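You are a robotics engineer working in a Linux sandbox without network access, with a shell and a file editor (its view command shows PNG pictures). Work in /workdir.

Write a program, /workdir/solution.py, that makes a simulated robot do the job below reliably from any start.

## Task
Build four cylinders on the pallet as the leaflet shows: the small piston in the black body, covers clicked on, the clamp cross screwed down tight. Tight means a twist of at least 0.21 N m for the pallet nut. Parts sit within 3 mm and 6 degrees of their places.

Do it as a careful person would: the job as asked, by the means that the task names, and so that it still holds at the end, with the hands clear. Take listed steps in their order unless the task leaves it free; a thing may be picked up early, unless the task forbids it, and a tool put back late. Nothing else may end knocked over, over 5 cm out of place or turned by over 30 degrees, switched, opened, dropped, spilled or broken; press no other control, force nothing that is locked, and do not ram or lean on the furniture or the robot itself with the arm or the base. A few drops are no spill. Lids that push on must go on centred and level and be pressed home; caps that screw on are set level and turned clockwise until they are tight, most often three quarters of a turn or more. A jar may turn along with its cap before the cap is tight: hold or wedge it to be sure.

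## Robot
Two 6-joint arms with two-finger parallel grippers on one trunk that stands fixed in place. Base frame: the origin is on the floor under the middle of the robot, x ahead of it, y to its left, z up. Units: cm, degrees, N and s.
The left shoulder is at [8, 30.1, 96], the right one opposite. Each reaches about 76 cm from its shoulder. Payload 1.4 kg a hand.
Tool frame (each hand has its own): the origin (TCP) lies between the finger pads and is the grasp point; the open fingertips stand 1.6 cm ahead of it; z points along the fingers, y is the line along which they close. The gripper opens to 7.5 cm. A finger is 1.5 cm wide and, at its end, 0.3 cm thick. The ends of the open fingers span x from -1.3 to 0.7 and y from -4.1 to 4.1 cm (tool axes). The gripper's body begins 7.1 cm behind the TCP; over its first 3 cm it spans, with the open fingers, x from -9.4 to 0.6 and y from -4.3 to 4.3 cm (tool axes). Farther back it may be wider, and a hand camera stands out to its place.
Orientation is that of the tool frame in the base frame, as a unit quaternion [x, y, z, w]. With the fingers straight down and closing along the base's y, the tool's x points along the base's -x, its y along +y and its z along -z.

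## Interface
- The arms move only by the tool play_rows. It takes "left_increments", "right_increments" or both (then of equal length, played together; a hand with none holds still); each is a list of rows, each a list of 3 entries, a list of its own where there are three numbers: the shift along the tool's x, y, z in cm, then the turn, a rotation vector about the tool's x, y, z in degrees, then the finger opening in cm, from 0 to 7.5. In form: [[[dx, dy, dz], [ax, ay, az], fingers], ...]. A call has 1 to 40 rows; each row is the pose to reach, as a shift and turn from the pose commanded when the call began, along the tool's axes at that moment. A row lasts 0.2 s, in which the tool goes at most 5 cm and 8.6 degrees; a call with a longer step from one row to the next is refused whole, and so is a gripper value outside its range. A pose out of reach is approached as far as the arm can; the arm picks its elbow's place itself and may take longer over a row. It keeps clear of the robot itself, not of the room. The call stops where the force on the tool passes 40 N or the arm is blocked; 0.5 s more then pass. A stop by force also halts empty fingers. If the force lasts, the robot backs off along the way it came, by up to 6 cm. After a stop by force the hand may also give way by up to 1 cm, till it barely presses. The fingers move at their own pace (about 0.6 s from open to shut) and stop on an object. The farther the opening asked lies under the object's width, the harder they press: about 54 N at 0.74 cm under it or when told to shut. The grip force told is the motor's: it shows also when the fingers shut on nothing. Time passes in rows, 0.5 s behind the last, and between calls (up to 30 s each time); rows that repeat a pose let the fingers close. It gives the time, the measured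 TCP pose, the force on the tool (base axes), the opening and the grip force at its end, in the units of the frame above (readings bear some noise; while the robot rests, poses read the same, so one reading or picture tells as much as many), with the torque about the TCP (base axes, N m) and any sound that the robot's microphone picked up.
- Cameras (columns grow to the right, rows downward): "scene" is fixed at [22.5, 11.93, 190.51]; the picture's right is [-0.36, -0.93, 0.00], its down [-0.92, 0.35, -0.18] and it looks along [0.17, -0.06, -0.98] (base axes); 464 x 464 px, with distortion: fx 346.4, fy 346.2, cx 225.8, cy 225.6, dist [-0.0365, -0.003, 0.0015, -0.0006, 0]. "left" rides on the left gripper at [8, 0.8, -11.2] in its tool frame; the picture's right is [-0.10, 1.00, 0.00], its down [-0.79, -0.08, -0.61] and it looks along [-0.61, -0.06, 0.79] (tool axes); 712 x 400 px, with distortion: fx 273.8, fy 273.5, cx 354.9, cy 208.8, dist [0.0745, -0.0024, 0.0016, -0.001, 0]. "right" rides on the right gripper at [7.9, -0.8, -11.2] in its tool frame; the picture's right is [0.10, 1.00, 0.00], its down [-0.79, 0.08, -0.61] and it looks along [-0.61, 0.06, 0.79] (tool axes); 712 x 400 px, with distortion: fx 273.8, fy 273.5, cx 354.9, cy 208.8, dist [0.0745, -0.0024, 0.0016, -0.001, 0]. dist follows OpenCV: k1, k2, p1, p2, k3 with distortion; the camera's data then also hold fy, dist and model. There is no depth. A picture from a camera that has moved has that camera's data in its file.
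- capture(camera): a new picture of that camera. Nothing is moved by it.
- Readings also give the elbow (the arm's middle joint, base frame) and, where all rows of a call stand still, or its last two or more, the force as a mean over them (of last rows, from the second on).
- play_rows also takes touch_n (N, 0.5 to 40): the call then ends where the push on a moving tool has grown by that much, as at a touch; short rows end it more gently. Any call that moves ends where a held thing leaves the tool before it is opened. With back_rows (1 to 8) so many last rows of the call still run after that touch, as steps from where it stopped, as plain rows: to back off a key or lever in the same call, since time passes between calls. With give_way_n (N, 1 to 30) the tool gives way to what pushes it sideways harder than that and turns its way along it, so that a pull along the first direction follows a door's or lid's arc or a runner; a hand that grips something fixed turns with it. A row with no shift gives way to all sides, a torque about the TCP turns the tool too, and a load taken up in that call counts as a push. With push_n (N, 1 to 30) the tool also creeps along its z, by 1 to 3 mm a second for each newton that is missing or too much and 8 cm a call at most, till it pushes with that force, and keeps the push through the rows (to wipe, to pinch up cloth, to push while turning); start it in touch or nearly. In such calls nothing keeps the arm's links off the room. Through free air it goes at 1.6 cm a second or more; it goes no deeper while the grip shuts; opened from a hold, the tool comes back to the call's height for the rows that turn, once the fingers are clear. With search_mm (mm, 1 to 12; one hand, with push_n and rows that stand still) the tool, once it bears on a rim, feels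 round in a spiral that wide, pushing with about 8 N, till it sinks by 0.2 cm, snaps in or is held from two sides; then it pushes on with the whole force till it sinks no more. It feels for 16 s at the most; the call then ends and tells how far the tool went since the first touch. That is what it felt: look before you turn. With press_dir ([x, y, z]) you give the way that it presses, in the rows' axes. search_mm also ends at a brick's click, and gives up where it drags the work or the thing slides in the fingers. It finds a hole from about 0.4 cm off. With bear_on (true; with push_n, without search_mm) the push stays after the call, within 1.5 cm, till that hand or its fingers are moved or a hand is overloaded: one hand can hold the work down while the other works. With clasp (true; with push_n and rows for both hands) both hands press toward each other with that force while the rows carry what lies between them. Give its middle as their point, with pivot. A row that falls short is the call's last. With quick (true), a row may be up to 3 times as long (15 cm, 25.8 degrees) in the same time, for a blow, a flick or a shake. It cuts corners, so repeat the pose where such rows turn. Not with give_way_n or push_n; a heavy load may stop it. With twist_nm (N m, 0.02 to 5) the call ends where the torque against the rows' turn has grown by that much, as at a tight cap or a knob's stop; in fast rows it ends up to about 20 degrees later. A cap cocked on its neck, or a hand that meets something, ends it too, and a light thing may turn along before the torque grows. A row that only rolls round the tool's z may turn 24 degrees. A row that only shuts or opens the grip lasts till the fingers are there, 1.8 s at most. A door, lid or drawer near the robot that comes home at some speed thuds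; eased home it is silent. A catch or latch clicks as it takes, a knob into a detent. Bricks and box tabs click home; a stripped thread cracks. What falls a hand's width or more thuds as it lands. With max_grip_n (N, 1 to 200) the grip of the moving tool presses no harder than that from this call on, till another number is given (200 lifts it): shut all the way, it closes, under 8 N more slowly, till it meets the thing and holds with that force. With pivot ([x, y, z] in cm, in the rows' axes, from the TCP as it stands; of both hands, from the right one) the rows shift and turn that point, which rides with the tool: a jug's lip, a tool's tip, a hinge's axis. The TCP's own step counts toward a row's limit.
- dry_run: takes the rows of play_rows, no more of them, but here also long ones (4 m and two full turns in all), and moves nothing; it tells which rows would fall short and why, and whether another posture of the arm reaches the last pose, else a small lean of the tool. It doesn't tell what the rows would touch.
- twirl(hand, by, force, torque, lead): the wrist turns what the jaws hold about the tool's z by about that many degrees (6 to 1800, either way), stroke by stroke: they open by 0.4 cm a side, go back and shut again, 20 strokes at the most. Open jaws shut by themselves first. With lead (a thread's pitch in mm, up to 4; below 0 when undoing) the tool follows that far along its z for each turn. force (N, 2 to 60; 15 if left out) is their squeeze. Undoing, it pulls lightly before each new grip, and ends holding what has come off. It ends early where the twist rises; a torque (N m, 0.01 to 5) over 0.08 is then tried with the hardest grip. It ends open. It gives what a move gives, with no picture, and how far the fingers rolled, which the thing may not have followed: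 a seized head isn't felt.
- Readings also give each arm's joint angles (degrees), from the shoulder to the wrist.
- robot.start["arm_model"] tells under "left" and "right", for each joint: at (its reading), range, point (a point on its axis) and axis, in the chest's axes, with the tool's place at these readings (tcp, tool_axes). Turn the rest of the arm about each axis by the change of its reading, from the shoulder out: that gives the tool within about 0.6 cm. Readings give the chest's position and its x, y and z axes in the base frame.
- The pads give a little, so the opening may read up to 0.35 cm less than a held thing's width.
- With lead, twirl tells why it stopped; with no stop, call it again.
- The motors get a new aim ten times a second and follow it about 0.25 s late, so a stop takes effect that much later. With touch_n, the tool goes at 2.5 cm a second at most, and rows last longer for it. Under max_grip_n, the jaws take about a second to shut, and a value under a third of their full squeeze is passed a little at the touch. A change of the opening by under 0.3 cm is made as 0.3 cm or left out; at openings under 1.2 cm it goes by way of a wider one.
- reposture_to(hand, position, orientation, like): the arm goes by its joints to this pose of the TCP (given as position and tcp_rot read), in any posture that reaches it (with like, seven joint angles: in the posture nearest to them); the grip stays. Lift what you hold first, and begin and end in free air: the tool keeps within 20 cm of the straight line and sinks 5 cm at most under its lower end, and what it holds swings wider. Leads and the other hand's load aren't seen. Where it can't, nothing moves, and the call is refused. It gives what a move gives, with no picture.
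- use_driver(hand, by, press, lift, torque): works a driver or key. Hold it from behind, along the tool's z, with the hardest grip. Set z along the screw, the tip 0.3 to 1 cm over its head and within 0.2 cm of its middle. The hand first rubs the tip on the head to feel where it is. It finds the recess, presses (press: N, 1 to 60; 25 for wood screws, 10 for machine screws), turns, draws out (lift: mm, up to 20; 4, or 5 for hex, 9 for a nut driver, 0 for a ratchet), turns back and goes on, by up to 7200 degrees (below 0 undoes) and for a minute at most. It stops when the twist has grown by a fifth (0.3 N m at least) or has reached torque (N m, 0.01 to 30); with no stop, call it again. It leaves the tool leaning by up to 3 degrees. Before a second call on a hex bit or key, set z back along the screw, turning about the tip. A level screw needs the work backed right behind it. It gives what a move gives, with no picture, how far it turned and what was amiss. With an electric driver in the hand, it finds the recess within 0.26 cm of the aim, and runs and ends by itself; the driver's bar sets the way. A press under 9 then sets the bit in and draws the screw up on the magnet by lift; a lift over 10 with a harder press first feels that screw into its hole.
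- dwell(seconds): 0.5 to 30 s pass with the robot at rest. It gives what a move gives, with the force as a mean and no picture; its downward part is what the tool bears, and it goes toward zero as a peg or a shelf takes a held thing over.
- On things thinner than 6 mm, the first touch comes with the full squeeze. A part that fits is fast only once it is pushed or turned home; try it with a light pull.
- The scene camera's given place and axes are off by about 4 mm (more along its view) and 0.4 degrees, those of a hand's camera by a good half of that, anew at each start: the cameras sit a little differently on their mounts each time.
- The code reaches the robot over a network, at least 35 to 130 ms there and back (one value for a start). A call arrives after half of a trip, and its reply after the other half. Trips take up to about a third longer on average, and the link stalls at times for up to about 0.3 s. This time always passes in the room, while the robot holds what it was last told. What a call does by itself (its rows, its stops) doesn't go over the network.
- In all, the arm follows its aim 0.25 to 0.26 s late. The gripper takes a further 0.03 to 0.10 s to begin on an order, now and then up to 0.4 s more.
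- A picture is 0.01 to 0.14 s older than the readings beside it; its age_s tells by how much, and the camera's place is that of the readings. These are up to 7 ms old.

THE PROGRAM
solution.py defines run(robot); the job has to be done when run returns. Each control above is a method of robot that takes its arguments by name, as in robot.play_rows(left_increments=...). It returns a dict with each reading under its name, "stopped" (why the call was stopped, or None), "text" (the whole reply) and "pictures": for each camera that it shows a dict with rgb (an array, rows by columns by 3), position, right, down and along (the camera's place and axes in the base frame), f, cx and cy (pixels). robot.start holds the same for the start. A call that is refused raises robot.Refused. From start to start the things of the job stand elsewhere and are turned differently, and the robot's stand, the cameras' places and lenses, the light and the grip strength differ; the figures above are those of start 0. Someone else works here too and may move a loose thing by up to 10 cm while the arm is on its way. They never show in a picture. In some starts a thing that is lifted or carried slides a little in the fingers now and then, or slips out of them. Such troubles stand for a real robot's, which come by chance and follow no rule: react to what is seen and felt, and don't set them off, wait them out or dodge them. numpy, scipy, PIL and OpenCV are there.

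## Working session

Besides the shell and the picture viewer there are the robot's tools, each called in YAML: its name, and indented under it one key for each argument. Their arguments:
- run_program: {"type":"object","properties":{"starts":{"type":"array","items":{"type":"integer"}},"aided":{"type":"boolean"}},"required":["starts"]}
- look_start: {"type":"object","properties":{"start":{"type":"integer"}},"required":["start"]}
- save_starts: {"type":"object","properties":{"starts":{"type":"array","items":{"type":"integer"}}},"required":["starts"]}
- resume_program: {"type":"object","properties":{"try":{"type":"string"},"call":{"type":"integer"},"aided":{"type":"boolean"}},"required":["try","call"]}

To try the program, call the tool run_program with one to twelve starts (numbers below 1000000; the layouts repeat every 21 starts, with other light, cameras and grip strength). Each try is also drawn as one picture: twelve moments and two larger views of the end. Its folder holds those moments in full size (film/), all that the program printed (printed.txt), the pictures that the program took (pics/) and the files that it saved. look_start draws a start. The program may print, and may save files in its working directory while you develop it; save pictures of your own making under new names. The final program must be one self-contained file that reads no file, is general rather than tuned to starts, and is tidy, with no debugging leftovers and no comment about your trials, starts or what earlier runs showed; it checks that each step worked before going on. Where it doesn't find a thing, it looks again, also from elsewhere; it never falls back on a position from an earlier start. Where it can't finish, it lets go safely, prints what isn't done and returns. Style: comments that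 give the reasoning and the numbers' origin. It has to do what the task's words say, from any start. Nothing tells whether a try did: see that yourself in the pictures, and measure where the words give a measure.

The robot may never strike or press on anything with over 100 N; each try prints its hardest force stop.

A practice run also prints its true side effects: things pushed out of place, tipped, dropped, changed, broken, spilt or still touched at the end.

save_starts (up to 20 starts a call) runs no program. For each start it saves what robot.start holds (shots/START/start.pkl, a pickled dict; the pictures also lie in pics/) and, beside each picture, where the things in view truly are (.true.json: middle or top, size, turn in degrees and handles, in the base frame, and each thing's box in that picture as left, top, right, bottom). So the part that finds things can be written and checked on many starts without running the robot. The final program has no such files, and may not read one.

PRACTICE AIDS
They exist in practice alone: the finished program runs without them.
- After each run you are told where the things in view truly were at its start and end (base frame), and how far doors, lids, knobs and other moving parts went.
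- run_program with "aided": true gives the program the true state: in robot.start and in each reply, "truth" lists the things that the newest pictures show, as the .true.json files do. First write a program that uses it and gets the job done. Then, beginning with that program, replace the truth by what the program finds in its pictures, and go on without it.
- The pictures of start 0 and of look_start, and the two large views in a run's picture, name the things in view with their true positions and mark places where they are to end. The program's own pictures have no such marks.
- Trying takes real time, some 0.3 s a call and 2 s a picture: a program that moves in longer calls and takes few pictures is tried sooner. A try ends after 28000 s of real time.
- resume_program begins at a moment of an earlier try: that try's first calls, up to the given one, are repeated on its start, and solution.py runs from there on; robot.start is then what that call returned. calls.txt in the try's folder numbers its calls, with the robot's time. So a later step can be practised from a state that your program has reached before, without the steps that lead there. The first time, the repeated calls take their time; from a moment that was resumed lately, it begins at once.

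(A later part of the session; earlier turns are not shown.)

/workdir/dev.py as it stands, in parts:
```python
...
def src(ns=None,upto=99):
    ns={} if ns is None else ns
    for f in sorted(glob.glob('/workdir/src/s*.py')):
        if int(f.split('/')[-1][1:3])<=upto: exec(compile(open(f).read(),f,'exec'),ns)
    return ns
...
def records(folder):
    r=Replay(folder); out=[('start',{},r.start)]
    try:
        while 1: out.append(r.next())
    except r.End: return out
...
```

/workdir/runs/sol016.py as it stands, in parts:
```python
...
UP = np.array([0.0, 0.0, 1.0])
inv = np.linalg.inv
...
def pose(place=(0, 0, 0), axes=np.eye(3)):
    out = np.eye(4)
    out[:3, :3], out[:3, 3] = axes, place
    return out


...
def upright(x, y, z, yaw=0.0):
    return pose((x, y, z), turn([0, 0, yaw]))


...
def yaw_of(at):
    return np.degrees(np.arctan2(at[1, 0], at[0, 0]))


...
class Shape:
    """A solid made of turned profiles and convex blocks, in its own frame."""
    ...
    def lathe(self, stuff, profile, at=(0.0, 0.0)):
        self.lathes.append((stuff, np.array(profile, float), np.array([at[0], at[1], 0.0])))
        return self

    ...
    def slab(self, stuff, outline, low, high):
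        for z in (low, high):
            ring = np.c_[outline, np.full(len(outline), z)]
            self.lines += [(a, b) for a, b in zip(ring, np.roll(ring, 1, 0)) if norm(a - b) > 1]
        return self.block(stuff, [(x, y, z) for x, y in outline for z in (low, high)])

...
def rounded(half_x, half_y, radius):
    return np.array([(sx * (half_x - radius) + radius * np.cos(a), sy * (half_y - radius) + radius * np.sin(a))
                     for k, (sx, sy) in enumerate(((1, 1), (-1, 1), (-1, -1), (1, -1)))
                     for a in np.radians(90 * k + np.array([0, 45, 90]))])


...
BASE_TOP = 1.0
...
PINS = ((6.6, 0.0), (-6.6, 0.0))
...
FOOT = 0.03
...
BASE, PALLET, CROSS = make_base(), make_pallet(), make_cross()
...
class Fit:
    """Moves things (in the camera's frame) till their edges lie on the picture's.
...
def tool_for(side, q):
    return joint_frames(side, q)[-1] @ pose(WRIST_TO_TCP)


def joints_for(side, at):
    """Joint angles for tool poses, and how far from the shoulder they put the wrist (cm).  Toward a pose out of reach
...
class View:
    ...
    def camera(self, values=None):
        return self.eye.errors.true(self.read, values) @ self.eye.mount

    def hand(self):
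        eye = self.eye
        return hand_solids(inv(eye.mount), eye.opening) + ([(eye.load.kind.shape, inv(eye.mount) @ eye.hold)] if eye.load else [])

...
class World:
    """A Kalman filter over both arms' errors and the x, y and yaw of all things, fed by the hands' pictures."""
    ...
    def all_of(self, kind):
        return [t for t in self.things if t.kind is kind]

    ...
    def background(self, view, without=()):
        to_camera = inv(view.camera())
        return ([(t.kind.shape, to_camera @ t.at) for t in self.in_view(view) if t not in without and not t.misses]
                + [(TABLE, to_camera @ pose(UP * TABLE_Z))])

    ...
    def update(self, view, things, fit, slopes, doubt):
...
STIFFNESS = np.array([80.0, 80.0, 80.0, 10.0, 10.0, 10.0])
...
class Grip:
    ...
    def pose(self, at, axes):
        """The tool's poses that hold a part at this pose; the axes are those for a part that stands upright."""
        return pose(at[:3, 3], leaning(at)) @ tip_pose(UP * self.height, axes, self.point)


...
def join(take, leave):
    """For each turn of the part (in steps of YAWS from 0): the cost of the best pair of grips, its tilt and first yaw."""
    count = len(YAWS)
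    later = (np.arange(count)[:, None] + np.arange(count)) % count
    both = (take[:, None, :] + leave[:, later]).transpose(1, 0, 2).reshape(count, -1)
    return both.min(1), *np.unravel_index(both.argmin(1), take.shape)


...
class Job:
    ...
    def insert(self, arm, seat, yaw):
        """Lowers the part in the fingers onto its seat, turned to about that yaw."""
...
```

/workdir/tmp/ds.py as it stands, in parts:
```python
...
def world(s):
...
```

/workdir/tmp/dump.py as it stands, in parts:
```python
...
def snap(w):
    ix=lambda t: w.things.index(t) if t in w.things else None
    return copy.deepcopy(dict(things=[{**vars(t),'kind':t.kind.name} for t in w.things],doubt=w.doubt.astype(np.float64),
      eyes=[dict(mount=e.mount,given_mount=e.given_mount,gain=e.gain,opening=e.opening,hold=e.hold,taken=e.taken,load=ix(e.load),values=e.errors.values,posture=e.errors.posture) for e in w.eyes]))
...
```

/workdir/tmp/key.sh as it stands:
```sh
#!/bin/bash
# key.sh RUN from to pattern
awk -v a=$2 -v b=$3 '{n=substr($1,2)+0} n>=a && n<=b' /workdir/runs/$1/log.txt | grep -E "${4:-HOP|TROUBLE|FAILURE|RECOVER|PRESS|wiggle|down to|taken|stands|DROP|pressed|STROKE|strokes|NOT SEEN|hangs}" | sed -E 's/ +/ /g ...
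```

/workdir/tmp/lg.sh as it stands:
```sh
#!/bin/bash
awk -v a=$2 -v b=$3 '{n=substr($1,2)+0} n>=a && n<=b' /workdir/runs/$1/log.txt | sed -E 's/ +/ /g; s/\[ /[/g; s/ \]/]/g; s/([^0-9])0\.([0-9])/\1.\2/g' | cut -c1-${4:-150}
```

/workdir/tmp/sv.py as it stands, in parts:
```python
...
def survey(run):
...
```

View /workdir/tmp/a.png

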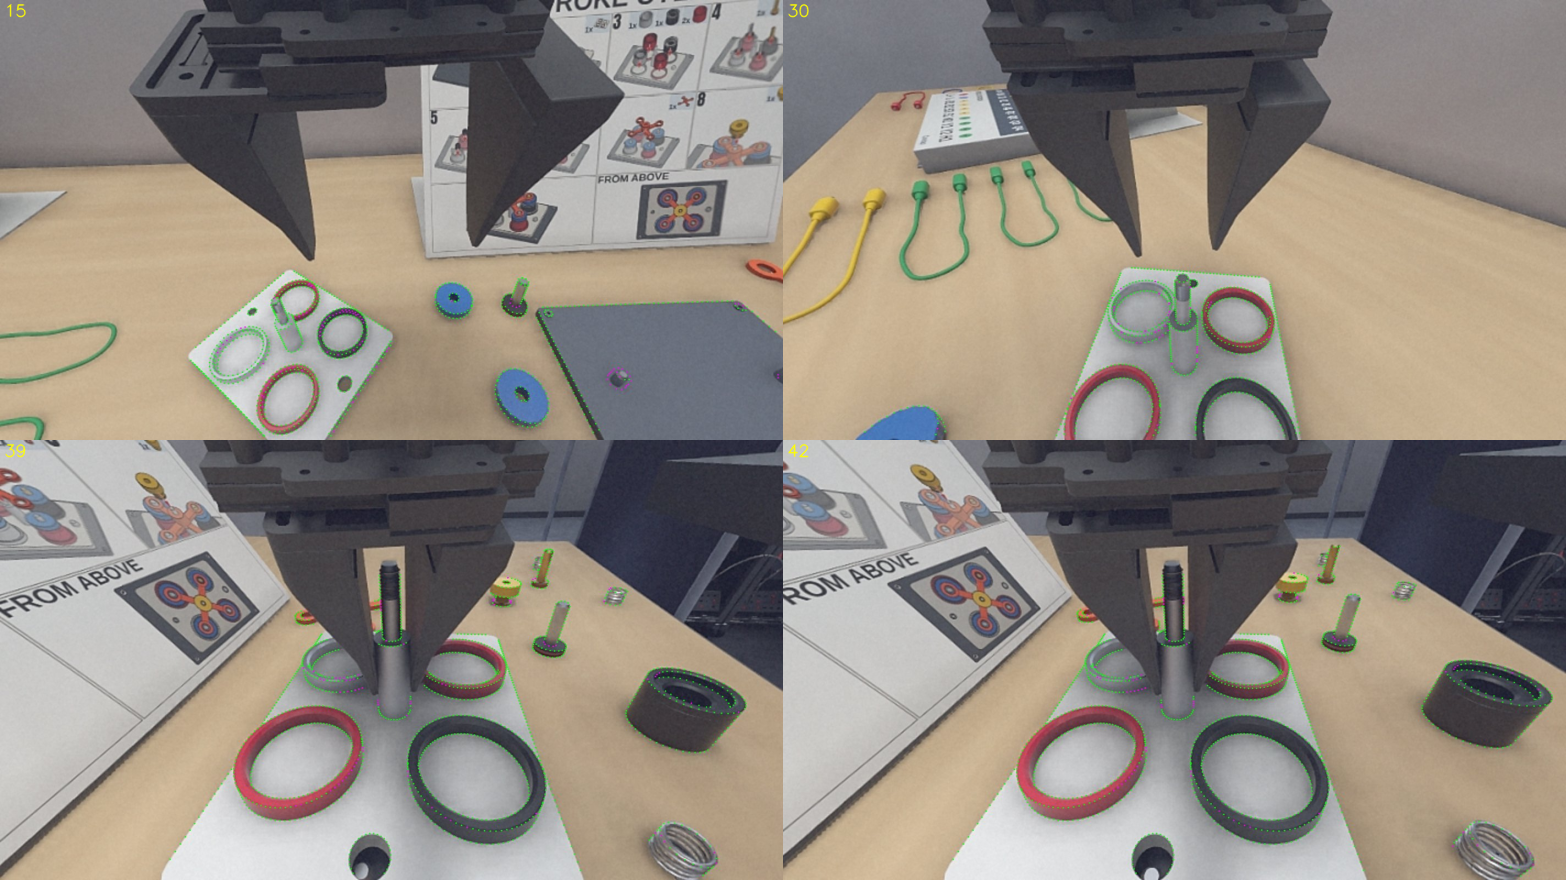

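```bash
cd /workdir && cat src/s20_shape.py src/s40_fit.py; cat tmp/sv.py
```

```text
# ---------------------------------------------------------------- solids

(VOID, WOOD, PLATE, WHITE, RED, BLACK, SILVER, BLUE, ORANGE, YELLOW, BRASS, STEEL, HOLE, COIL, FINGER) = range(15)
# Colours (R, G, B) as the hand cameras show them where the bench top is WOOD.
COLOUR = np.array([(90, 90, 95), (158, 128, 88), (62, 66, 74), (168, 165, 158), (135, 28, 38), (36, 35, 37),
                   (130, 128, 128), (45, 85, 150), (195, 70, 42), (175, 135, 30), (135, 90, 30), (120, 112, 108),
                   (45, 42, 40), (115, 108, 102), (42, 41, 40)], np.float32)


class Shape:
    """A solid made of turned profiles and convex blocks, in its own frame."""

    def __init__(self):
        self.lathes, self.blocks, self.lines = [], [], []

    def lathe(self, stuff, profile, at=(0.0, 0.0)):
        self.lathes.append((stuff, np.array(profile, float), np.array([at[0], at[1], 0.0])))
        return self

    def block(self, stuff, corners):
        self.blocks.append((stuff, np.unique(ConvexHull(corners).equations.round(6), axis=0)))
        return self

    def slab(self, stuff, outline, low, high):
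        for z in (low, high):
            ring = np.c_[outline, np.full(len(outline), z)]
            self.lines += [(a, b) for a, b in zip(ring, np.roll(ring, 1, 0)) if norm(a - b) > 1]
        return self.block(stuff, [(x, y, z) for x, y in outline for z in (low, high)])

    def edges(self, eye, gap):
        """Points along all rims and outlines as seen from eye, gap radians apart: place, direction, edge number."""
        found, lines = [], [(a, b, 1000 + i) for i, (a, b) in enumerate(self.lines)]
        for i, (_, profile, at) in enumerate(self.lathes):
            d = eye - at
            step = gap * norm(d - UP * profile[:, 1].mean())
            for j, (r, z) in enumerate(profile):
                if r > 0 and (j == 0 or (r, z) != tuple(profile[0])):
                    n = int(np.clip(2 * np.pi * r / step, 8, 90))
                    a = (np.arange(n) + 0.5) * 2 * np.pi / n
                    c, s = np.cos(a), np.sin(a)
                    found.append((np.c_[r * c, r * s, 0 * a + z] + at, np.c_[-s, c, 0 * a], np.full(n, 40 * i + j)))
            for j, ((r, z0), (r1, z1)) in enumerate(zip(profile[:-1], profile[1:])):
                if 0 < r == r1 < norm(d[:2]) and z1 - z0 > 0.25:
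                    for side in (-1, 1):
                        a = np.arctan2(d[1], d[0]) + side * np.arccos(r / norm(d[:2]))
                        foot = at + (r + 0.002) * np.array([np.cos(a), np.sin(a), 0])
                        lines.append((foot + UP * z0, foot + UP * z1, 40 * i + 20 + j))
        for a, b, number in lines:
            n = int(np.clip(norm(b - a) / (gap * norm(eye - (a + b) / 2)), 1, 70))
            share = (np.arange(n)[:, None] + 1) / (n + 1)
            found.append((a + share * (b - a), np.tile(unit(b - a), (n, 1)), np.full(n, number)))
        return [np.concatenate(column) for column in zip(*found)]

    def hit(self, eye, rays):
        """First hit of each ray: its distance (in ray lengths), the stuff and the surface's normal."""
        best = np.full(len(rays), np.inf)
        stuffs, normals = np.zeros(len(rays), int), np.zeros((len(rays), 3))

        def keep(index, t, stuff, normal):
            nearer = t < best[index]
            index = index[nearer]
            best[index], stuffs[index], normals[index] = t[nearer], stuff, normal[nearer]

        square = (rays ** 2).sum(1)
        with np.errstate(all="ignore"):
            for stuff, profile, at in self.lathes:
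                o = eye - at
                low, high = profile[:, 1].min(), profile[:, 1].max()
                c = o - UP * (low + high) / 2
                index = np.flatnonzero(c @ c - (rays @ c) ** 2 / square
                                       < profile[:, 0].max() ** 2 + (high - low) ** 2 / 4 + 1e-3)
                if not len(index):
                    continue
                d = rays[index]
                (r0, z0), (r1, z1) = profile[:-1].T, profile[1:].T
                flat = z0 == z1
                slope = np.where(flat, 0, (r1 - r0) / (z1 - z0))
                a, b, dz = r0 + slope * (o[2] - z0), slope * d[:, 2:], d[:, 2:]
                dd, od = (d[:, :2] ** 2).sum(1)[:, None], (d[:, :2] @ o[:2])[:, None]
                qa, qb = dd - b * b, od - a * b
                root = np.sqrt(qb * qb - qa * (o[:2] @ o[:2] - a * a))
                t = np.full(root.shape, np.inf)
                for sign in (-1, 1):
                    s = (-qb + sign * root) / qa
                    z = o[2] + s * dz
                    t = np.where((s > 0) & (s < t) & ((z - z0) * (z - z1) <= 0), s, t)
                s = (z0 - o[2]) / dz
                rr = o[:2] @ o[:2] + 2 * s * od + s * s * dd
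                t = np.where(flat, np.where((s > 0) & ((rr - r0 * r0) * (rr - r1 * r1) <= 0), s, np.inf), t)
                j = t.argmin(1)
                t = t[np.arange(len(t)), j]
                out = unit(o[:2] + d[:, :2] * np.where(np.isfinite(t), t, 0)[:, None])
                keep(index, t, stuff, unit(np.c_[out * (z1 - z0)[j, None], (r0 - r1)[j]]))
            for stuff, planes in self.blocks:
                along = rays @ planes[:, :3].T
                t = -(planes[:, :3] @ eye + planes[:, 3]) / along
                entry = np.where(along < 0, t, -np.inf)
                j = entry.argmax(1)
                enter = entry.max(1)
                index = np.flatnonzero((enter > 0) & (enter <= np.where(along >= 0, t, np.inf).min(1)))
                keep(index, enter[index], stuff, planes[j[index], :3])
        return best, stuffs, normals


def cast(things, rays):
    """First hit of camera rays on things, each a (shape, pose in the camera's frame): depth, stuff, normal, which."""
    depth, stuff = np.full(len(rays), 1e4), np.zeros(len(rays), int)
    normal, which = np.zeros((len(rays), 3)), np.full(len(rays), -1)
    for i, (shape, at) in enumerate(things):
        axes = at[:3, :3]
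        t, s, n = shape.hit(-at[:3, 3] @ axes, rays @ axes)
        nearer = t < depth
        depth[nearer], stuff[nearer], normal[nearer], which[nearer] = t[nearer], s[nearer], n[nearer] @ axes.T, i
    return depth, stuff, normal, which


def rounded(half_x, half_y, radius):
    return np.array([(sx * (half_x - radius) + radius * np.cos(a), sy * (half_y - radius) + radius * np.sin(a))
                     for k, (sx, sy) in enumerate(((1, 1), (-1, 1), (-1, -1), (1, -1)))
                     for a in np.radians(90 * k + np.array([0, 45, 90]))])


# ---------------------------------------------------------------- fitting solids to a picture


class Picture:
    """One camera picture, with its lens, and its colours scaled so that the bench top is WOOD."""

    def __init__(self, data, gain=None):
        self.focal, self.middle = np.array([data["f"], data["fy"]]), np.array([data["cx"], data["cy"]])
        self.lens = np.array(data["dist"], float)
        axes = np.array([data["right"], data["down"], data["along"]], float).T
        self.read = pose(data["position"], Rotation.from_matrix(axes).as_matrix())
        self.raw = data["rgb"]
        self.height, self.width = self.raw.shape[:2]
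        # The wood is by far the largest thing of its hue: red over green over blue, by moderate steps.
        r, g, b = (cv2.blur(self.raw, (3, 3))[::3, ::3].reshape(-1, 3) + 1.0).T
        wood = (r > 1.05 * g) & (r < 1.6 * g) & (g > 1.15 * b) & (g < 2.1 * b) & (r > 50)
        if wood.mean() > (0.02 if gain is None else 0.12):
            gain = COLOUR[WOOD] / [np.median(r[wood]), np.median(g[wood]), np.median(b[wood])]
        self.gain = np.ones(3, np.float32) if gain is None else np.float32(gain)
        # A lens blurs light, not grey levels.  Only in light (about their square) does a blurred edge stay in place.
        self.light = cv2.GaussianBlur((self.raw * self.gain) ** 2, (0, 0), 0.6)
        self.rgb = np.sqrt(self.light)

    def project(self, points):
        x, y = np.moveaxis(points[..., :2] / np.maximum(points[..., 2:], 1e-3), -1, 0)
        k1, k2, p1, p2, _ = self.lens
        rr = x * x + y * y
        # Far outside the picture the lens polynomial folds back, so it is held at its value for r^2 = 4.
        held = np.minimum(rr, 4.0)
        k = 1 + k1 * held + k2 * held * held
        near = rr < 4.0
        bent = np.stack([x * k + near * (2 * p1 * x * y + p2 * (rr + 2 * x * x)),
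                         y * k + near * (p1 * (rr + 2 * y * y) + 2 * p2 * x * y)], -1)
        return bent * self.focal + self.middle

    def rays(self, pixels):
        pixels = np.asarray(pixels, float).reshape(-1, 2)
        rays = np.c_[(pixels - self.middle) / self.focal, np.ones(len(pixels))]
        for _ in range(5):
            rays[:, :2] += 0.85 * (pixels - self.project(rays)) / self.focal
        return rays

    def inside(self, pixels, margin=2):
        return ((pixels >= margin) & (pixels <= [self.width - 1 - margin, self.height - 1 - margin])).all(-1)

    def sample(self, image, pixels):
        flat = pixels.reshape(len(pixels), -1, 2).astype(np.float32)
        found = cv2.remap(image, flat[..., 0], flat[..., 1], cv2.INTER_CUBIC, borderMode=cv2.BORDER_REPLICATE)
        return found.reshape(pixels.shape[:-1] + image.shape[2:])

    def pull(self, points, normals):
        """How many pixels points move along their normals in the picture, per cm along the camera's axes."""
        here = self.project(points)
        return np.stack([((self.project(points + 1e-3 * e) - here) * normals).sum(1) for e in np.eye(3)], 1) * 1e3


def pixel_slopes(points, pull, frame):
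    """The same for shifts and turns (degrees) of the points along and about the axes of frame."""
    return np.c_[pull @ frame[:3, :3], np.radians(np.cross(points - frame[:3, 3], pull) @ frame[:3, :3])]


def peaks(strength, steps):
    """Local maxima along each row, placed between the samples by a parabola: (places, heights), 0 high elsewhere."""
    before, at, after = strength[:, :-2], strength[:, 1:-1], strength[:, 2:]
    peak = (at >= before) & (at > after) & (before > 0) & (after > 0)
    return steps[1:-1] + (steps[1] - steps[0]) / 2 * (after - before) / np.maximum(2 * at - before - after, 1e-6) * peak, at * peak


class Edges:
    """The edges that the first `count` of things should show in a picture; poses are in the camera's frame."""

    def __init__(self, picture, things, count, gap=3.0, outline_only=False):
        self.picture = picture
        columns = []
        for i, (shape, at) in enumerate(things[:count]):
            points, along, number = shape.edges(-at[:3, 3] @ at[:3, :3], gap / picture.focal[0])
            columns.append((points, carry(at, points), along @ at[:3, :3].T, number, np.full(len(points), i)))
        own, points, along, number, owner = [np.concatenate(column) for column in zip(*columns)]
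        pixels = picture.project(points)
        way = picture.project(points + 0.01 * along) - pixels
        normal = unit(np.c_[-way[:, 1], way[:, 0]])
        index = np.flatnonzero(picture.inside(pixels, 3) & (points[:, 2] > 2))
        depth = cast(things, points[index] / points[index, 2:])[0]
        index = index[depth > points[index, 2] - 0.03]
        # What lies just to either side tells whether there is an edge at all, and between which colours.  A crease
        # within one colour is weak, and of use only where no change of colour lies within two pixels.
        sides = picture.rays(np.concatenate([pixels[index] + k * normal[index] for k in (-0.25, 0.25, -2, 2)]))
        depth, stuff, facing, which = [np.array(np.split(column, 4)) for column in cast(things, sides)]
        change = stuff[0] != stuff[1]
        crease = ((facing[2] * facing[3]).sum(1) < 0.5) | (abs(depth[0] - depth[1]) > 0.8)
        crease &= ((facing[0] * facing[1]).sum(1) < 0.85) | (abs(depth[0] - depth[1]) > 0.8)
        keep = change | (crease & (stuff[2:] == stuff[0]).all(0) & (not outline_only))
        keep &= ~((stuff == FINGER) & (depth < points[index, 2] + 1.0)).any(0)
        stuff = stuff[:2]
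        index, self.stuff, self.change = index[keep], stuff[:, keep], change[keep]
        self.own, self.points, self.number, self.owner = own[index], points[index], number[index], owner[index]
        self.pixels, self.normal = pixels[index], normal[index]
        step = COLOUR[self.stuff[1]] - COLOUR[self.stuff[0]]
        # Close under a part the white pallet lies in such deep shadow that it is the darker of the two.
        shaded = np.diff(COLOUR[self.stuff] * np.where(self.stuff == WHITE, 0.33, 1)[..., None], axis=0)[0]
        self.ways = unit(np.stack([step, np.where(norm(shaded, axis=1, keepdims=True) > 60, shaded, step)], 1))
        # Bare metal mirrors its surroundings, and like colours differ by shading only: such edges have no known sign.
        metal = np.isin(self.stuff, (STEEL, COIL, SILVER)).any(0)
        self.signed = (norm(step, axis=1) > np.where(metal, 110, 35)) & (self.stuff != VOID).all(0)
        self.weight = np.where(self.signed, 1.0, np.where(self.change, 0.6, 0.3))

    def strength(self, slope):
        """How well colour slopes (edge, place, colour) agree with each edge."""
        size = norm(slope, axis=-1)
        along = (slope @ self.ways.transpose(0, 2, 1)).max(-1)
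        return np.where(self.signed[:, None], size * np.clip(along / (size + 1e-6) / 0.7, 0, 1), size)

    def best_shift(self, reach):
        """The shift in the picture, up to reach pixels, that lays most of the edges on edges of the right kind."""
        step = 1 if reach <= 8 else 2
        rgb = cv2.GaussianBlur(self.picture.rgb, (0, 0), 0.6 * step)
        slopes = [cv2.Sobel(rgb, -1, dx, 1 - dx, scale=1 / 8) for dx in (1, 0)]
        span = np.arange(-(reach // step), reach // step + 1) * step
        shifts = np.stack(np.meshgrid(span, span), -1).reshape(-1, 2)
        shifts = shifts[norm(shifts, axis=1) <= reach]
        some = self.pick(np.flatnonzero(self.change)[::max(1, self.change.sum() // 250)])
        u, v = np.moveaxis(np.rint(some.pixels).astype(int)[:, None] + shifts, -1, 0)
        u, v = u.clip(0, self.picture.width - 1), v.clip(0, self.picture.height - 1)
        across = slopes[0][v, u] * some.normal[:, :1, None] + slopes[1][v, u] * some.normal[:, 1:, None]
        along = slopes[1][v, u] * some.normal[:, :1, None] - slopes[0][v, u] * some.normal[:, 1:, None]
        s = np.maximum(some.strength(across) - 0.7 * norm(along, axis=-1), 0)
        score = some.weight @ (s / (s + 8.0)) * (1 - 0.15 * (norm(shifts, axis=1) / reach) ** 2)
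        return shifts[score.argmax()].astype(float)

    def pick(self, index):
        out = copy.copy(self)
        for name, value in vars(self).items():
            if name != "picture":
                setattr(out, name, value[:, index] if name == "stuff" else value[index])
        return out

    def candidates(self, reach, shift):
        """Along each edge's normal: places (pixels from the edge) where the colour changes fastest, and how fast,
        in grey levels per pixel."""
        steps = np.arange(-reach - 1, reach + 1.01, 0.5)
        along = self.normal[:, ::-1] * [1, -1]
        line = (self.pixels + shift)[:, None] + steps[:, None] * self.normal[:, None]
        light = sum(self.picture.sample(self.picture.light, line + k * along[:, None]) for k in (-1.2, 0, 1.2)).clip(1) / 3
        slope = (light[:, 2:] - light[:, :-2]) / (2 * np.sqrt(light.mean(1, keepdims=True)))
        place, strength = peaks(self.strength(slope) * self.picture.inside(line[:, 1:-1], 1), steps[1:-1])
        return place + (self.normal @ shift)[:, None], strength


class Fit:
    """Moves things (in the camera's frame) till their edges lie on the picture's.

    The unknowns are steps of six numbers: one of the whole room against the camera, then one of each thing in its
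    own frame; `doubt` is their covariance.  `room` moves with the things and `hand` with the camera; these two only
    hide things or give them a background.
    """

    def __init__(self, picture, things, doubt, room=(), hand=(), reaches=(4, 2), search=0):
        count = len(things)
        prior = inv(doubt)
        self.state, self.doubt = np.zeros(len(prior)), doubt
        self.poses, motion = [at for _, at in things], np.eye(4)
        self.shares, self.counts, self.edges = np.zeros(count), np.zeros(count), None
        for stage, reach in enumerate(reaches):
            scene = [(shape, at) for (shape, _), at in zip(things, self.poses)]
            scene += [(shape, motion @ at) for shape, at in room] + list(hand)
            edges = Edges(picture, scene, count, gap=4.0 if reach > 4 else 3.0, outline_only=reach > 4)
            if edges.change.sum() < 6:
                return
            shift = edges.best_shift(search) if search and stage == 0 else np.zeros(2)
            place, strength = edges.candidates(reach, shift)
            # Grain makes slopes of 2 or 3 grey levels; of two edges near each other the stronger is liked better.
            firm, liking = strength ** 2 / (strength ** 2 + 5.0 ** 2), strength / (strength + 15.0)
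            rows, offset = np.arange(len(place)), edges.normal @ shift
            points, here = edges.points, np.zeros(len(place))
            for width in np.geomspace(0.7 * reach, max(0.5, 0.2 * reach), 5):
                j = (liking * np.exp(-0.5 * ((place - offset[:, None]) / (1.5 * width)) ** 2)).argmax(1)
                aim = place[rows, j]
                weight = edges.weight * firm[rows, j] / (1 + ((aim - offset) / width) ** 2) ** 2
                pull = picture.pull(points, edges.normal)
                slopes = np.zeros((len(points), len(prior)))
                slopes[:, :6] = pixel_slopes(points, pull, motion)
                for i, at in enumerate(self.poses):
                    own = edges.owner == i
                    slopes[own, 6 + 6 * i:12 + 6 * i] = pixel_slopes(points[own], pull[own], at)
                information = slopes.T @ (slopes * weight[:, None]) + prior
                self.state += np.linalg.solve(information, slopes.T @ (weight * (aim - here)) - prior @ self.state)
                motion = step_pose(self.state[:6])
                self.poses = [motion @ at @ step_pose(self.state[6 + 6 * i:12 + 6 * i]) for i, (_, at) in enumerate(things)]
                stack = np.array(self.poses)[edges.owner]
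                points = np.einsum("kij,kj->ki", stack[:, :3, :3], edges.own) + stack[:, :3, 3]
                offset = here = ((picture.project(points) - edges.pixels) * edges.normal).sum(1)
        self.edges, self.doubt = edges, inv(information)
        # An edge counts as found where a clear change of colour lies within a pixel of it.
        self.found = (abs(aim - here) < 1.0) & (strength[rows, j] > 4.0)
        worth = edges.weight * np.where(edges.change, 1.0, 0.5)
        self.counts = np.bincount(edges.owner, worth, count)
        self.shares = np.bincount(edges.owner, worth * self.found, count) / np.maximum(self.counts, 1e-6)


# survey on recorded pictures, with the current source
import sys,os,time; sys.path.insert(0,'/workdir')
import dev,numpy as np
np.set_printoptions(suppress=True,precision=1,linewidth=200)
S=dev.src(); globals().update(S)
def survey(run):
    R=dev.Replay('/workdir/runs/'+run); caps=[]; last=R.start
    while len(caps)<12:
        n,k,rep=R.next()
        if n=='capture': caps.append((last,rep))
        else: last=rep
    class F:
        Refused=KeyError; start=R.start; k=0
        def play_rows(s,**kw): return {**caps[min(s.k,11)][0],'stopped':None,'text':''}
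        def capture(s,camera): s.k+=1; return caps[s.k-1][1]
    job=Job(F()); job.survey(); return job
if __name__=='__main__':
  for run in sys.argv[1:]:
    job=survey(run); W=job.world
    print(run,[(k.name, len(W.all_of(k))) for k in KINDS if len(W.all_of(k)) != k.count],[(t.kind.name,t.misses,t.at[:2,3]) for t in W.things if t.misses],[(t.kind.name[:3],np.array(t.shades)) for t in W.things if t.shades])
    room=job.planner.final_room(); t0=time.time()
    for t in W.things:
        c=job.planner.least_cost(t.kind,t.at,room)
        if c>HOP_COST and not t.placed:
            t0=time.time(); h=job.planner.make_way(t)
            print('   far',t.kind.name,t.at[:2,3],'%.1f'%c,h and (h.thing.kind.name,'%.1f'%h.cost,h.arm.name,'tilt %.0f'%(180-lean_of(h.axes)),h.grip.point[2],h.goal[:2,3]),'%.1fs'%(time.time()-t0))
```

```bash
cd /workdir && tmp/key.sh 016_start34 0 1000 "HOP|TROUBLE|FAILURE|RECOVER|PRESS|stands|DROP|NOT SEEN|not found" 140 | head -30; grep -n "look shift" runs/016_start34/log.txt | sed -E 's/ +/ /g' | grep -E "silver" | tail -32 | head -14| cut -c1-330; cat tmp/ex_short.py
```

```text
[28 35] HOP pallet [51.06 35.09] left cost 2.5 tilt 20 yaw -70 deep .7 [46.06 2.51 75.] True
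[37 56] FAILURE the pallet left the fingers
[37 56] DROPPED pallet [40.74 7.18] 80.52380304640315 : [[1.0, .0, .0003], [.0, 1.0, -.0001], [-.0003, .0001, 1.0]]
[51 72] HOP pallet [38.28 6.68] left cost .0 tilt 20 yaw -10 deep .7 [46.06 2.49 75.] True
[63 87] HOP pallet [39.06 6.18] left cost .0 tilt 20 yaw -10 deep .7 [46.02 2.52 75.] True
[73 100] HOP pallet [39.07 6.19] left cost .0 tilt 20 yaw -10 deep .7 [46.02 2.52 75.] True
[112 150] stands pallet [-.03 .02 -.04] lean .2
[112 150] HOP black body [57.45 8.04] left cost .9 tilt 25 yaw -25 deep .7 [49.61 -.77 75.8] True
[132 174] stands black body [-.03 -.02 0.] lean .8
[132 174] HOP red body [36.48 24.13] left cost .5 tilt 15 yaw -10 deep .7 [49.39 6.04 75.8] True
[134 179] HOP red body [27.58 36.22] left cost .8 tilt 10 yaw 40 deep .7 [49.41 6.04 75.8] True
[157 206] stands red body [-.06 .05 .07] lean .8
[157 206] HOP red body [45.15 28.78] left cost .6 tilt 30 yaw 0 deep .7 [42.86 -.99 75.8] True
[185 236] stands red body [.08 -.03 .01] lean 1.0
[185 236] HOP silver body [33.96 43.75] left cost .0 tilt 20 yaw 25 deep .7 [42.64 5.81 75.8] True
[198 256] FAILURE the silver body left the fingers
[198 256] DROPPED silver body [42.51 6.02] 78.561030050543 : [[1.0, .0, .0], [.0, 1.0, .0], [.0, .0, 1.0]]
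[249 321] TROUBLE not found in 22 looks: silver body
17:[15 16] look shift [-0.44 0.1 -0.03] [ 0.01 0. -0.15] basepl:0.96/31 cover:0.87/30 blackb:1.00/4 pallet:0.97/341 redbod:0.99/54 silver:0.80/37
59:[39 59] look shift [ 0.07 0.05 -0.09] [-0.13 0.19 0.05] basepl:0.65/228 cover:0.18/11 blackb:0.94/62 cover:0.25/55 redbod:0.78/56 silver:0.87/23 redbod:0.99/41
215:[136 183] look shift [-0.09 0. 0.08] [ 0.09 -0.02 -0. ] silver:0.70/48 redbod:0.73/103
223:[142 188] look shift [-0.1 -0. 0.06] [0.02 0.05 0.01] silver:0.53/26 redbod:0.70/129 redbod:1.00/67
230:[145 192] look shift [-0. 0.03 0. ] [0.02 0.03 0.01] *redbod:0.74/81 silver:0.61/21 redbod:0.99/66
305:[187 242] look shift [ 0.04 -0.01 0.05] [-0. -0.01 -0. ] silver:0.58/69
313:[193 247] look shift [-0.04 -0.06 -0.09] [-0.03 0.03 0. ] silver:0.77/83
321:[197 251] look shift [0. 0. 0.] [-0. -0. -0.] *silver:0.92/57
_fill = Job.fill
def _f(self, seats):
    if seats[0].kind in (SMALL_PISTON, LARGE_PISTON): raise Trouble('SHORT RUN OK')
    return _fill(self, seats)
Job.fill = _f
_find = Job.find
def _fi(self, kind):
    self.finds = getattr(self, 'finds', 0) + 1
    la = self.look_at; n = [0]
    def look_at(*a, **k):
        n[0] += 1
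        if n[0] > 22: raise Trouble('not found in 22 looks: ' + kind.name)
        return la(*a, **k)
    self.look_at = look_at
    try: return _find(self, kind)
    finally: del self.look_at
Job.find = _fi
```

```bash
cd /workdir && cat tmp/ed.py; grep -c DROPPED runs/01[246]_*/log.txt | grep -v ':0'; cat > tmp/pins.py <<'E'
import sys; sys.path.insert(0,'/workdir/tmp')
import sv,numpy as np,glob,os
S=sv.S; globals().update(S)
def pins():
    shape=Shape()
    for at, r in zip(PINS, (0.595, 0.395)):
        shape.lathe(STEEL, [(r, BASE_TOP), (r, 2.22), (r - 0.16, 2.51), (0, 2.51)], at)
    return shape
P=pins(); SLAB=Shape().slab(PLATE, rounded(10.0, 7.2, 0.2), FOOT, BASE_TOP)
L=World.learn; out=[]
def learn(self,view,scatter=None):
    L(self,view,scatter); base=self.all_of(BASE)[0]
    if base in view.poses:
        at=inv(view.camera())@view.poses[base]; r=[]
        for yaw in (0,180):
            f=Fit(view.picture,[(P,at@upright(0,0,0,yaw))],np.diag(np.r_[[0.01]*6,0.03,0.03,0.03,.1,.1,.1]**2),self.background(view,[base])+[(SLAB,at)],view.hand(),(2,2))
            r.append((f.shares[0],f.counts[0]))
        out.append(np.array([r[0][0]-r[1][0],min(r[0][1],r[1][1])]))
World.learn=learn
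for run in sys.argv[1:]:
    out.clear(); job=sv.survey(run); o=np.array(out)
    print(run,'yaw %.0f'%yaw_of(job.world.all_of(BASE)[0].at),'sum %.1f'%(o[:,0]@o[:,1]),' '.join('%.2f/%d'%tuple(x) for x in o if x[1]>0))
E
(python tmp/pins.py $(ls runs | grep -E '^016_') > tmp/p1.txt 2>&1 &  python tmp/pins.py $(ls runs | grep -E '^014_') > tmp/p2.txt 2>&1; wait); cat tmp/p1.txt tmp/p2.txt
```

```text
def sub(f,a,b,n=1):
    f='/workdir/src/'+f if f[0]=='s' else '/workdir/'+f
    s=open(f).read(); assert a in s,(f,a); open(f,'w').write(s.replace(a,b,n))
def span(f,a,b,new):
    f='/workdir/src/'+f if f[0]=='s' else '/workdir/'+f
    s=open(f).read(); i=s.index(a); j=s.index(b,i) if b else len(s); open(f,'w').write(s[:i]+new+s[j:])
runs/012_start8/log.txt:1
runs/014_start13/log.txt:1
runs/014_start15/log.txt:1
runs/016_start34/log.txt:2
runs/016_start35/log.txt:1
016_start26 yaw -89 sum 76.3 0.77/21 0.68/14 0.93/8 0.86/17 0.67/19 0.36/17 0.86/8
016_start28 yaw 90 sum -73.2 -0.73/21 -0.70/19 -0.30/5 -0.68/6 -0.93/8 -0.93/11 -0.86/9 -0.56/18
016_start30 yaw -90 sum 52.2 0.58/19 0.18/8 0.82/8 0.50/21 0.67/17 0.80/12
016_start31 yaw -90 sum 32.0 0.51/21 0.67/17 0.84/11
016_start34 yaw -88 sum 48.2 0.65/21 0.17/12 0.83/8 0.69/19 0.43/18 0.35/8
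016_start35 yaw -90 sum 59.8 0.57/10 0.52/21 0.20/8 0.86/8 1.00/7 0.60/18 0.42/18 0.20/8 0.83/7
016_start36 yaw -90 sum 53.9 0.67/19 0.47/19 0.77/4 0.91/8 0.47/18 0.33/19 0.18/5 0.58/8
016_start37 yaw -92 sum 51.3 0.61/10 0.52/18 0.91/8 0.59/19 0.55/18 0.71/8
016_start38 yaw -92 sum 58.7 0.61/10 0.53/21 0.27/8 0.85/8 0.77/19 0.43/17 0.31/8 0.75/8
016_start39 yaw -91 sum 69.3 0.69/21 0.55/18 0.98/7 0.97/8 0.80/13 0.80/9 0.50/19 0.12/4
016_start40 yaw -91 sum 68.4 0.59/10 0.66/20 0.41/15 0.86/8 0.77/8 0.85/17 0.77/10 0.32/17
016_start41 yaw -90 sum 63.8 0.66/21 0.64/19 0.83/8 0.94/14 0.67/9 0.51/19 -0.01/6
014_start1 yaw -91 sum 54.1 0.64/20 0.52/17 0.97/8 0.44/19 0.65/9 0.82/10
014_start10 yaw -90 sum 33.4 0.64/21 0.54/17 0.75/13
014_start11 yaw -92 sum 40.1 0.75/10 0.58/18 0.58/9 1.00/4 0.36/18 0.64/8
014_start12 yaw -88 sum 50.1 0.74/19 0.47/19 1.00/3 0.91/8 0.43/10 0.28/18 0.08/9 0.60/8
014_start13 yaw -88 sum 44.9 0.59/21 0.40/6 0.92/8 0.60/19 0.23/19 0.43/12
014_start14 yaw -90 sum 67.7 0.46/13 0.61/20 0.63/18 0.87/9 0.62/18 0.53/15 0.24/8 0.82/8
014_start15 yaw -89 sum 66.3 0.72/20 0.67/19 1.00/8 0.72/17 0.49/18 0.37/5 0.79/8
014_start2 yaw -91 sum 68.7 0.73/19 0.29/9 0.90/8 0.64/19 0.46/17 0.93/8 0.88/18
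014_start6 yaw -92 sum 55.9 0.71/20 0.80/8 0.87/8 0.87/18 0.39/14 0.30/17
014_start7 yaw -90 sum 99.3 0.63/21 0.72/19 0.76/19 0.51/18 0.89/18 0.56/18 0.86/9 0.65/18
014_start8 yaw -89 sum 72.1 0.66/21 0.60/18 0.86/7 0.98/8 0.89/18 0.81/9 0.40/19 -0.05/7
014_start9 yaw -90 sum 55.3 0.67/19 0.15/9 0.88/8 0.58/21 0.64/17 0.80/12
```

```bash
cd /workdir && for r in 016_start35 012_start8 014_start15 014_start13; do echo $r; tmp/key.sh $r 0 2000 "HOP|DROPPED" 100 | grep -B1 -A2 DROPPED | head -8; done; tmp/lg.sh 016_start34 37 112 150 | grep -E "HOP|FAIL|gap|taken|stands|looked|hold" | head -24
```

```text
016_start35
[54 77] HOP black body [28.97 19.35] left cost .1 tilt 20 yaw -45 deep .7 [49.57 3.51 75.8] True
[63 91] DROPPED black body [29.67 18.95] 84.9771664681134 : [[1.0, .0, .0], [.0, 1.0, .0], [.0, .0, 
[83 113] HOP black body [21.8 26.62] right cost 3.5 tilt 52 yaw 135 deep .7 [49.58 3.49 75.8] True
[113 148] HOP red body [37.36 52.4] left cost .4 tilt 15 yaw 35 deep .7 [49.55 10.31 75.8] True
012_start8
[133 161] HOP silver body [36.56 47.86] left cost .0 tilt 20 yaws 30 -25 [48.08 10.5 75.8] True
[146 180] DROPPED silver body [49.01 22.12] : [[1.0, .0, .0], [.0, 1.0, .0], [.0, .0, 1.0]]
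[149 183] HOP silver body [47.36 30.74] left cost .0 tilt 20 yaws 0 -25 [48.07 10.49 75.8] True
[185 218] HOP small piston [41.98 -5.55] left cost .0 tilt 25 yaws -45 -30 [54.97 3.71 76.2] True
014_start15
[26 32] HOP pallet [53.75 40.99] left cost 2.0 tilt 25 yaws -65 27 [51.65 2.18 75.] True
[38 52] DROPPED pallet [52.93 28.69] 80.0989090198668 : [[1.0, .0, .0], [.0, 1.0, .0], [.0, .0, 1.0]
[42 56] HOP pallet [52.75 35.53] left cost .4 tilt 20 yaws 70 -32 [51.65 2.19 75.] True
[74 90] HOP black body [33.65 14.49] right cost 1.4 tilt 35 yaws 60 80 [55.11 -1.1 75.8] True
014_start13
[26 31] HOP pallet [51.21 35.12] left cost 2.5 tilt 20 yaws -70 46 [46.1 2.55 75.] True
[44 58] DROPPED pallet [41.44 5.33] 80.11484739931085 : [[1.0, .0, .0003], [.0, 1.0, .0], [-.0003, .
[37 56] FAILURE the pallet left the fingers
[39 59] looked for ['pallet', 'cover'] new []
[41 63] looked for ['pallet', 'cover'] new []
[43 64] looked for ['pallet', 'cover'] new []
[49 70] looked for ['pallet', 'cover'] new []
[51 72] looked for ['pallet', 'cover'] new [('pallet', array([38.28, 6.68])), ('cover', array([54.49, 14.28]))]
[51 72] HOP pallet [38.28 6.68] left cost .0 tilt 20 yaw -10 deep .7 [46.06 2.49 75.] True
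[55 78] looked for ['pallet', 'cover'] new []
[55 78] gap 6.03938 miss [.02 -.22 7.57]
[57 81] looked for ['pallet', 'cover'] new []
[63 87] looked for ['cover'] new []
[63 87] HOP pallet [39.06 6.18] left cost .0 tilt 20 yaw -10 deep .7 [46.02 2.52 75.] True
[65 91] looked for ['pallet', 'cover'] new []
[65 91] gap 5.1968994 miss [-.03 .13 7.84]
[67 94] looked for ['pallet', 'cover'] new []
[73 100] looked for ['cover', 'large piston', 'spring'] new [('spring', array([24.23, -12.5]))]
[73 100] HOP pallet [39.07 6.19] left cost .0 tilt 20 yaw -10 deep .7 [46.02 2.52 75.] True
[79 108] looked for ['cover', 'black body', 'large piston', 'small piston', 'spring'] new [('cover', array([54.44, 13.6]))]
[79 108] gap 5.3968997 miss [.44 -.31 6.44]
[86 116] looked for ['cover', 'black body', 'large piston', 'small piston', 'spring'] new []
[86 116] gap 5.3968997 miss [.33 -.28 -.59]
[90 121] taken pallet width 1.54 off [.11 -.02 1.04]
[92 122] hold share .94/762 surprise 10.5 loose [.01 -.03 .21 -.2 -.16 .04] used [.01 -.03 .18 -.19 -.14 .04]
[94 125] hold share .94/762 surprise 10.5 loose [.01 -.03 .21 -.21 -.13 .04] used [.01 -.03 .18 -.2 -.12 .04]
```

```bash
cd /workdir && cp -r src old/src_ctx6 && cat src/s45_hand.py | head -30 && grep -h "\] spring" runs/014_start{1,2,6,8,11,12}/log.txt | sed -E 's/np.float64//g' | awk '{print substr($4,1,5), substr($5,1,4)}' | tr '\n' ';'; python - <<'E'
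import sys; sys.path.insert(0,'/workdir')
import dev,numpy as np
np.set_printoptions(suppress=True,precision=2,linewidth=200)
S=dev.src(); globals().update(S)
# lag of the pallet per newton of weight, at the ends of travels
for run,n in (('016_start31',42),('016_start28',38),('016_start36',0)):
    if not n: continue
    rep=dev.records('runs/'+run)[n][2]
    rd=pose(rep['left_position'],Rotation.from_quat(rep['left_tcp_rot']).as_matrix()); q=joints_for(1,rd)[0]
    sl=[(tool_for(1, q + 0.1 * e) - tool_for(1, q))[:3, 3] / 100 / np.radians(0.1) for e in np.eye(6)]
    print(run,(tool_for(1,q+np.degrees(np.array(sl)@UP/STIFFNESS))-tool_for(1,q))[:3,3],rep['left_contact_force'])
E
tmp/lg.sh 016_start28 38 38
```

```text
# ---------------------------------------------------------------- the hand
# Tool frame.  One finger at opening 0, level by level: z, its far edge's x, its inner and its outer face's y.

FINGER_LEVELS = ((1.4, -0.45, 0.0, 0.25), (-1.5, -2.7, 0.0, 0.7), (-5.2, -6.1, 0.2, 2.3), (-7.2, -9.0, 0.2, 2.7))
FINGER_NEAR = 0.72
# Its outline as the hand's camera sees it: down the outer edge, along the tip and up the inner face's far edge.
FINGER_OUTLINE = np.array([(0.75, 2.13, -4.88), (0.75, 1.29, -2.88), (0.75, 0.68, -1.42), (0.75, 0.22, 1.14), (0.77, 0.0, 1.34),
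                           (-0.3, -0.06, 1.25), (-1.82, -0.04, -0.38), (-3.33, 0.07, -2.08), (-4.78, 0.16, -3.68)])


def make_finger(side):
    """A finger's solid, 0.06 cm too large so that it masks safely."""
    shape = Shape()
    for pair in zip(FINGER_LEVELS[:-1], FINGER_LEVELS[1:]):
        shape.block(FINGER, [(x, side * y, z) for z, far, inner, outer in pair
                             for x in (FINGER_NEAR + 0.1, far) for y in (inner - 0.06, outer + 0.1)])
    return shape.block(FINGER, [(x, side * y, z) for x in (1.0, -9.0) for y in (-4.6, 2.9) for z in (-5.9, -7.6)])


FINGERS = {side: make_finger(side) for side in (1, -1)}
PALM = Shape().block(FINGER, [(x, y, z) for x in (-9.4, 1.2) for y in (-4.6, 4.6) for z in (-13.0, -6.6)])


def hand_solids(tool, opening):
    return [(PALM, tool)] + [(FINGERS[side], tool @ pose((0, side * opening / 2, 0))) for side in (1, -1)]


def fit_mount(pictures, mount, opening):
    """Where the camera truly sits in the tool frame, from the open fingers' outline in its pictures.

((1.0 (8.2;((0.8 (15.;((0.7 (10.;((0.8 (14.;((1.0 (4.3;((0.8 (16.;((0.8 (14.;shift [0.0;shift [;((1.0 (6.7;((0.7 (15.;((0.9 (17.;((0.7 (17.;((0.6 (12.;((0.6 (13.;((0.6 (17.;((0.6 (16.;((0.9 (9.8;((0.8 (11.;((0.9 (16.;((0.7 (15.;((1.0 (7.7;((0.7 (18.;((0.8 (15.;((0.6 (17.;((0.7 (17.;016_start31 [ 0.4  -0.27  0.8 ] [-0.6, 0.2, -2.4]
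016_start28 [ 0.19 -0.11  0.38] [-0.3, -0.1, -2.3]
[38 58] l 26 rows [51.36 7.39 81.44] lag [.3 -.25 .51] F [-.3 -.1 -2.3] T [.01 0. .02] w 1.54 
```

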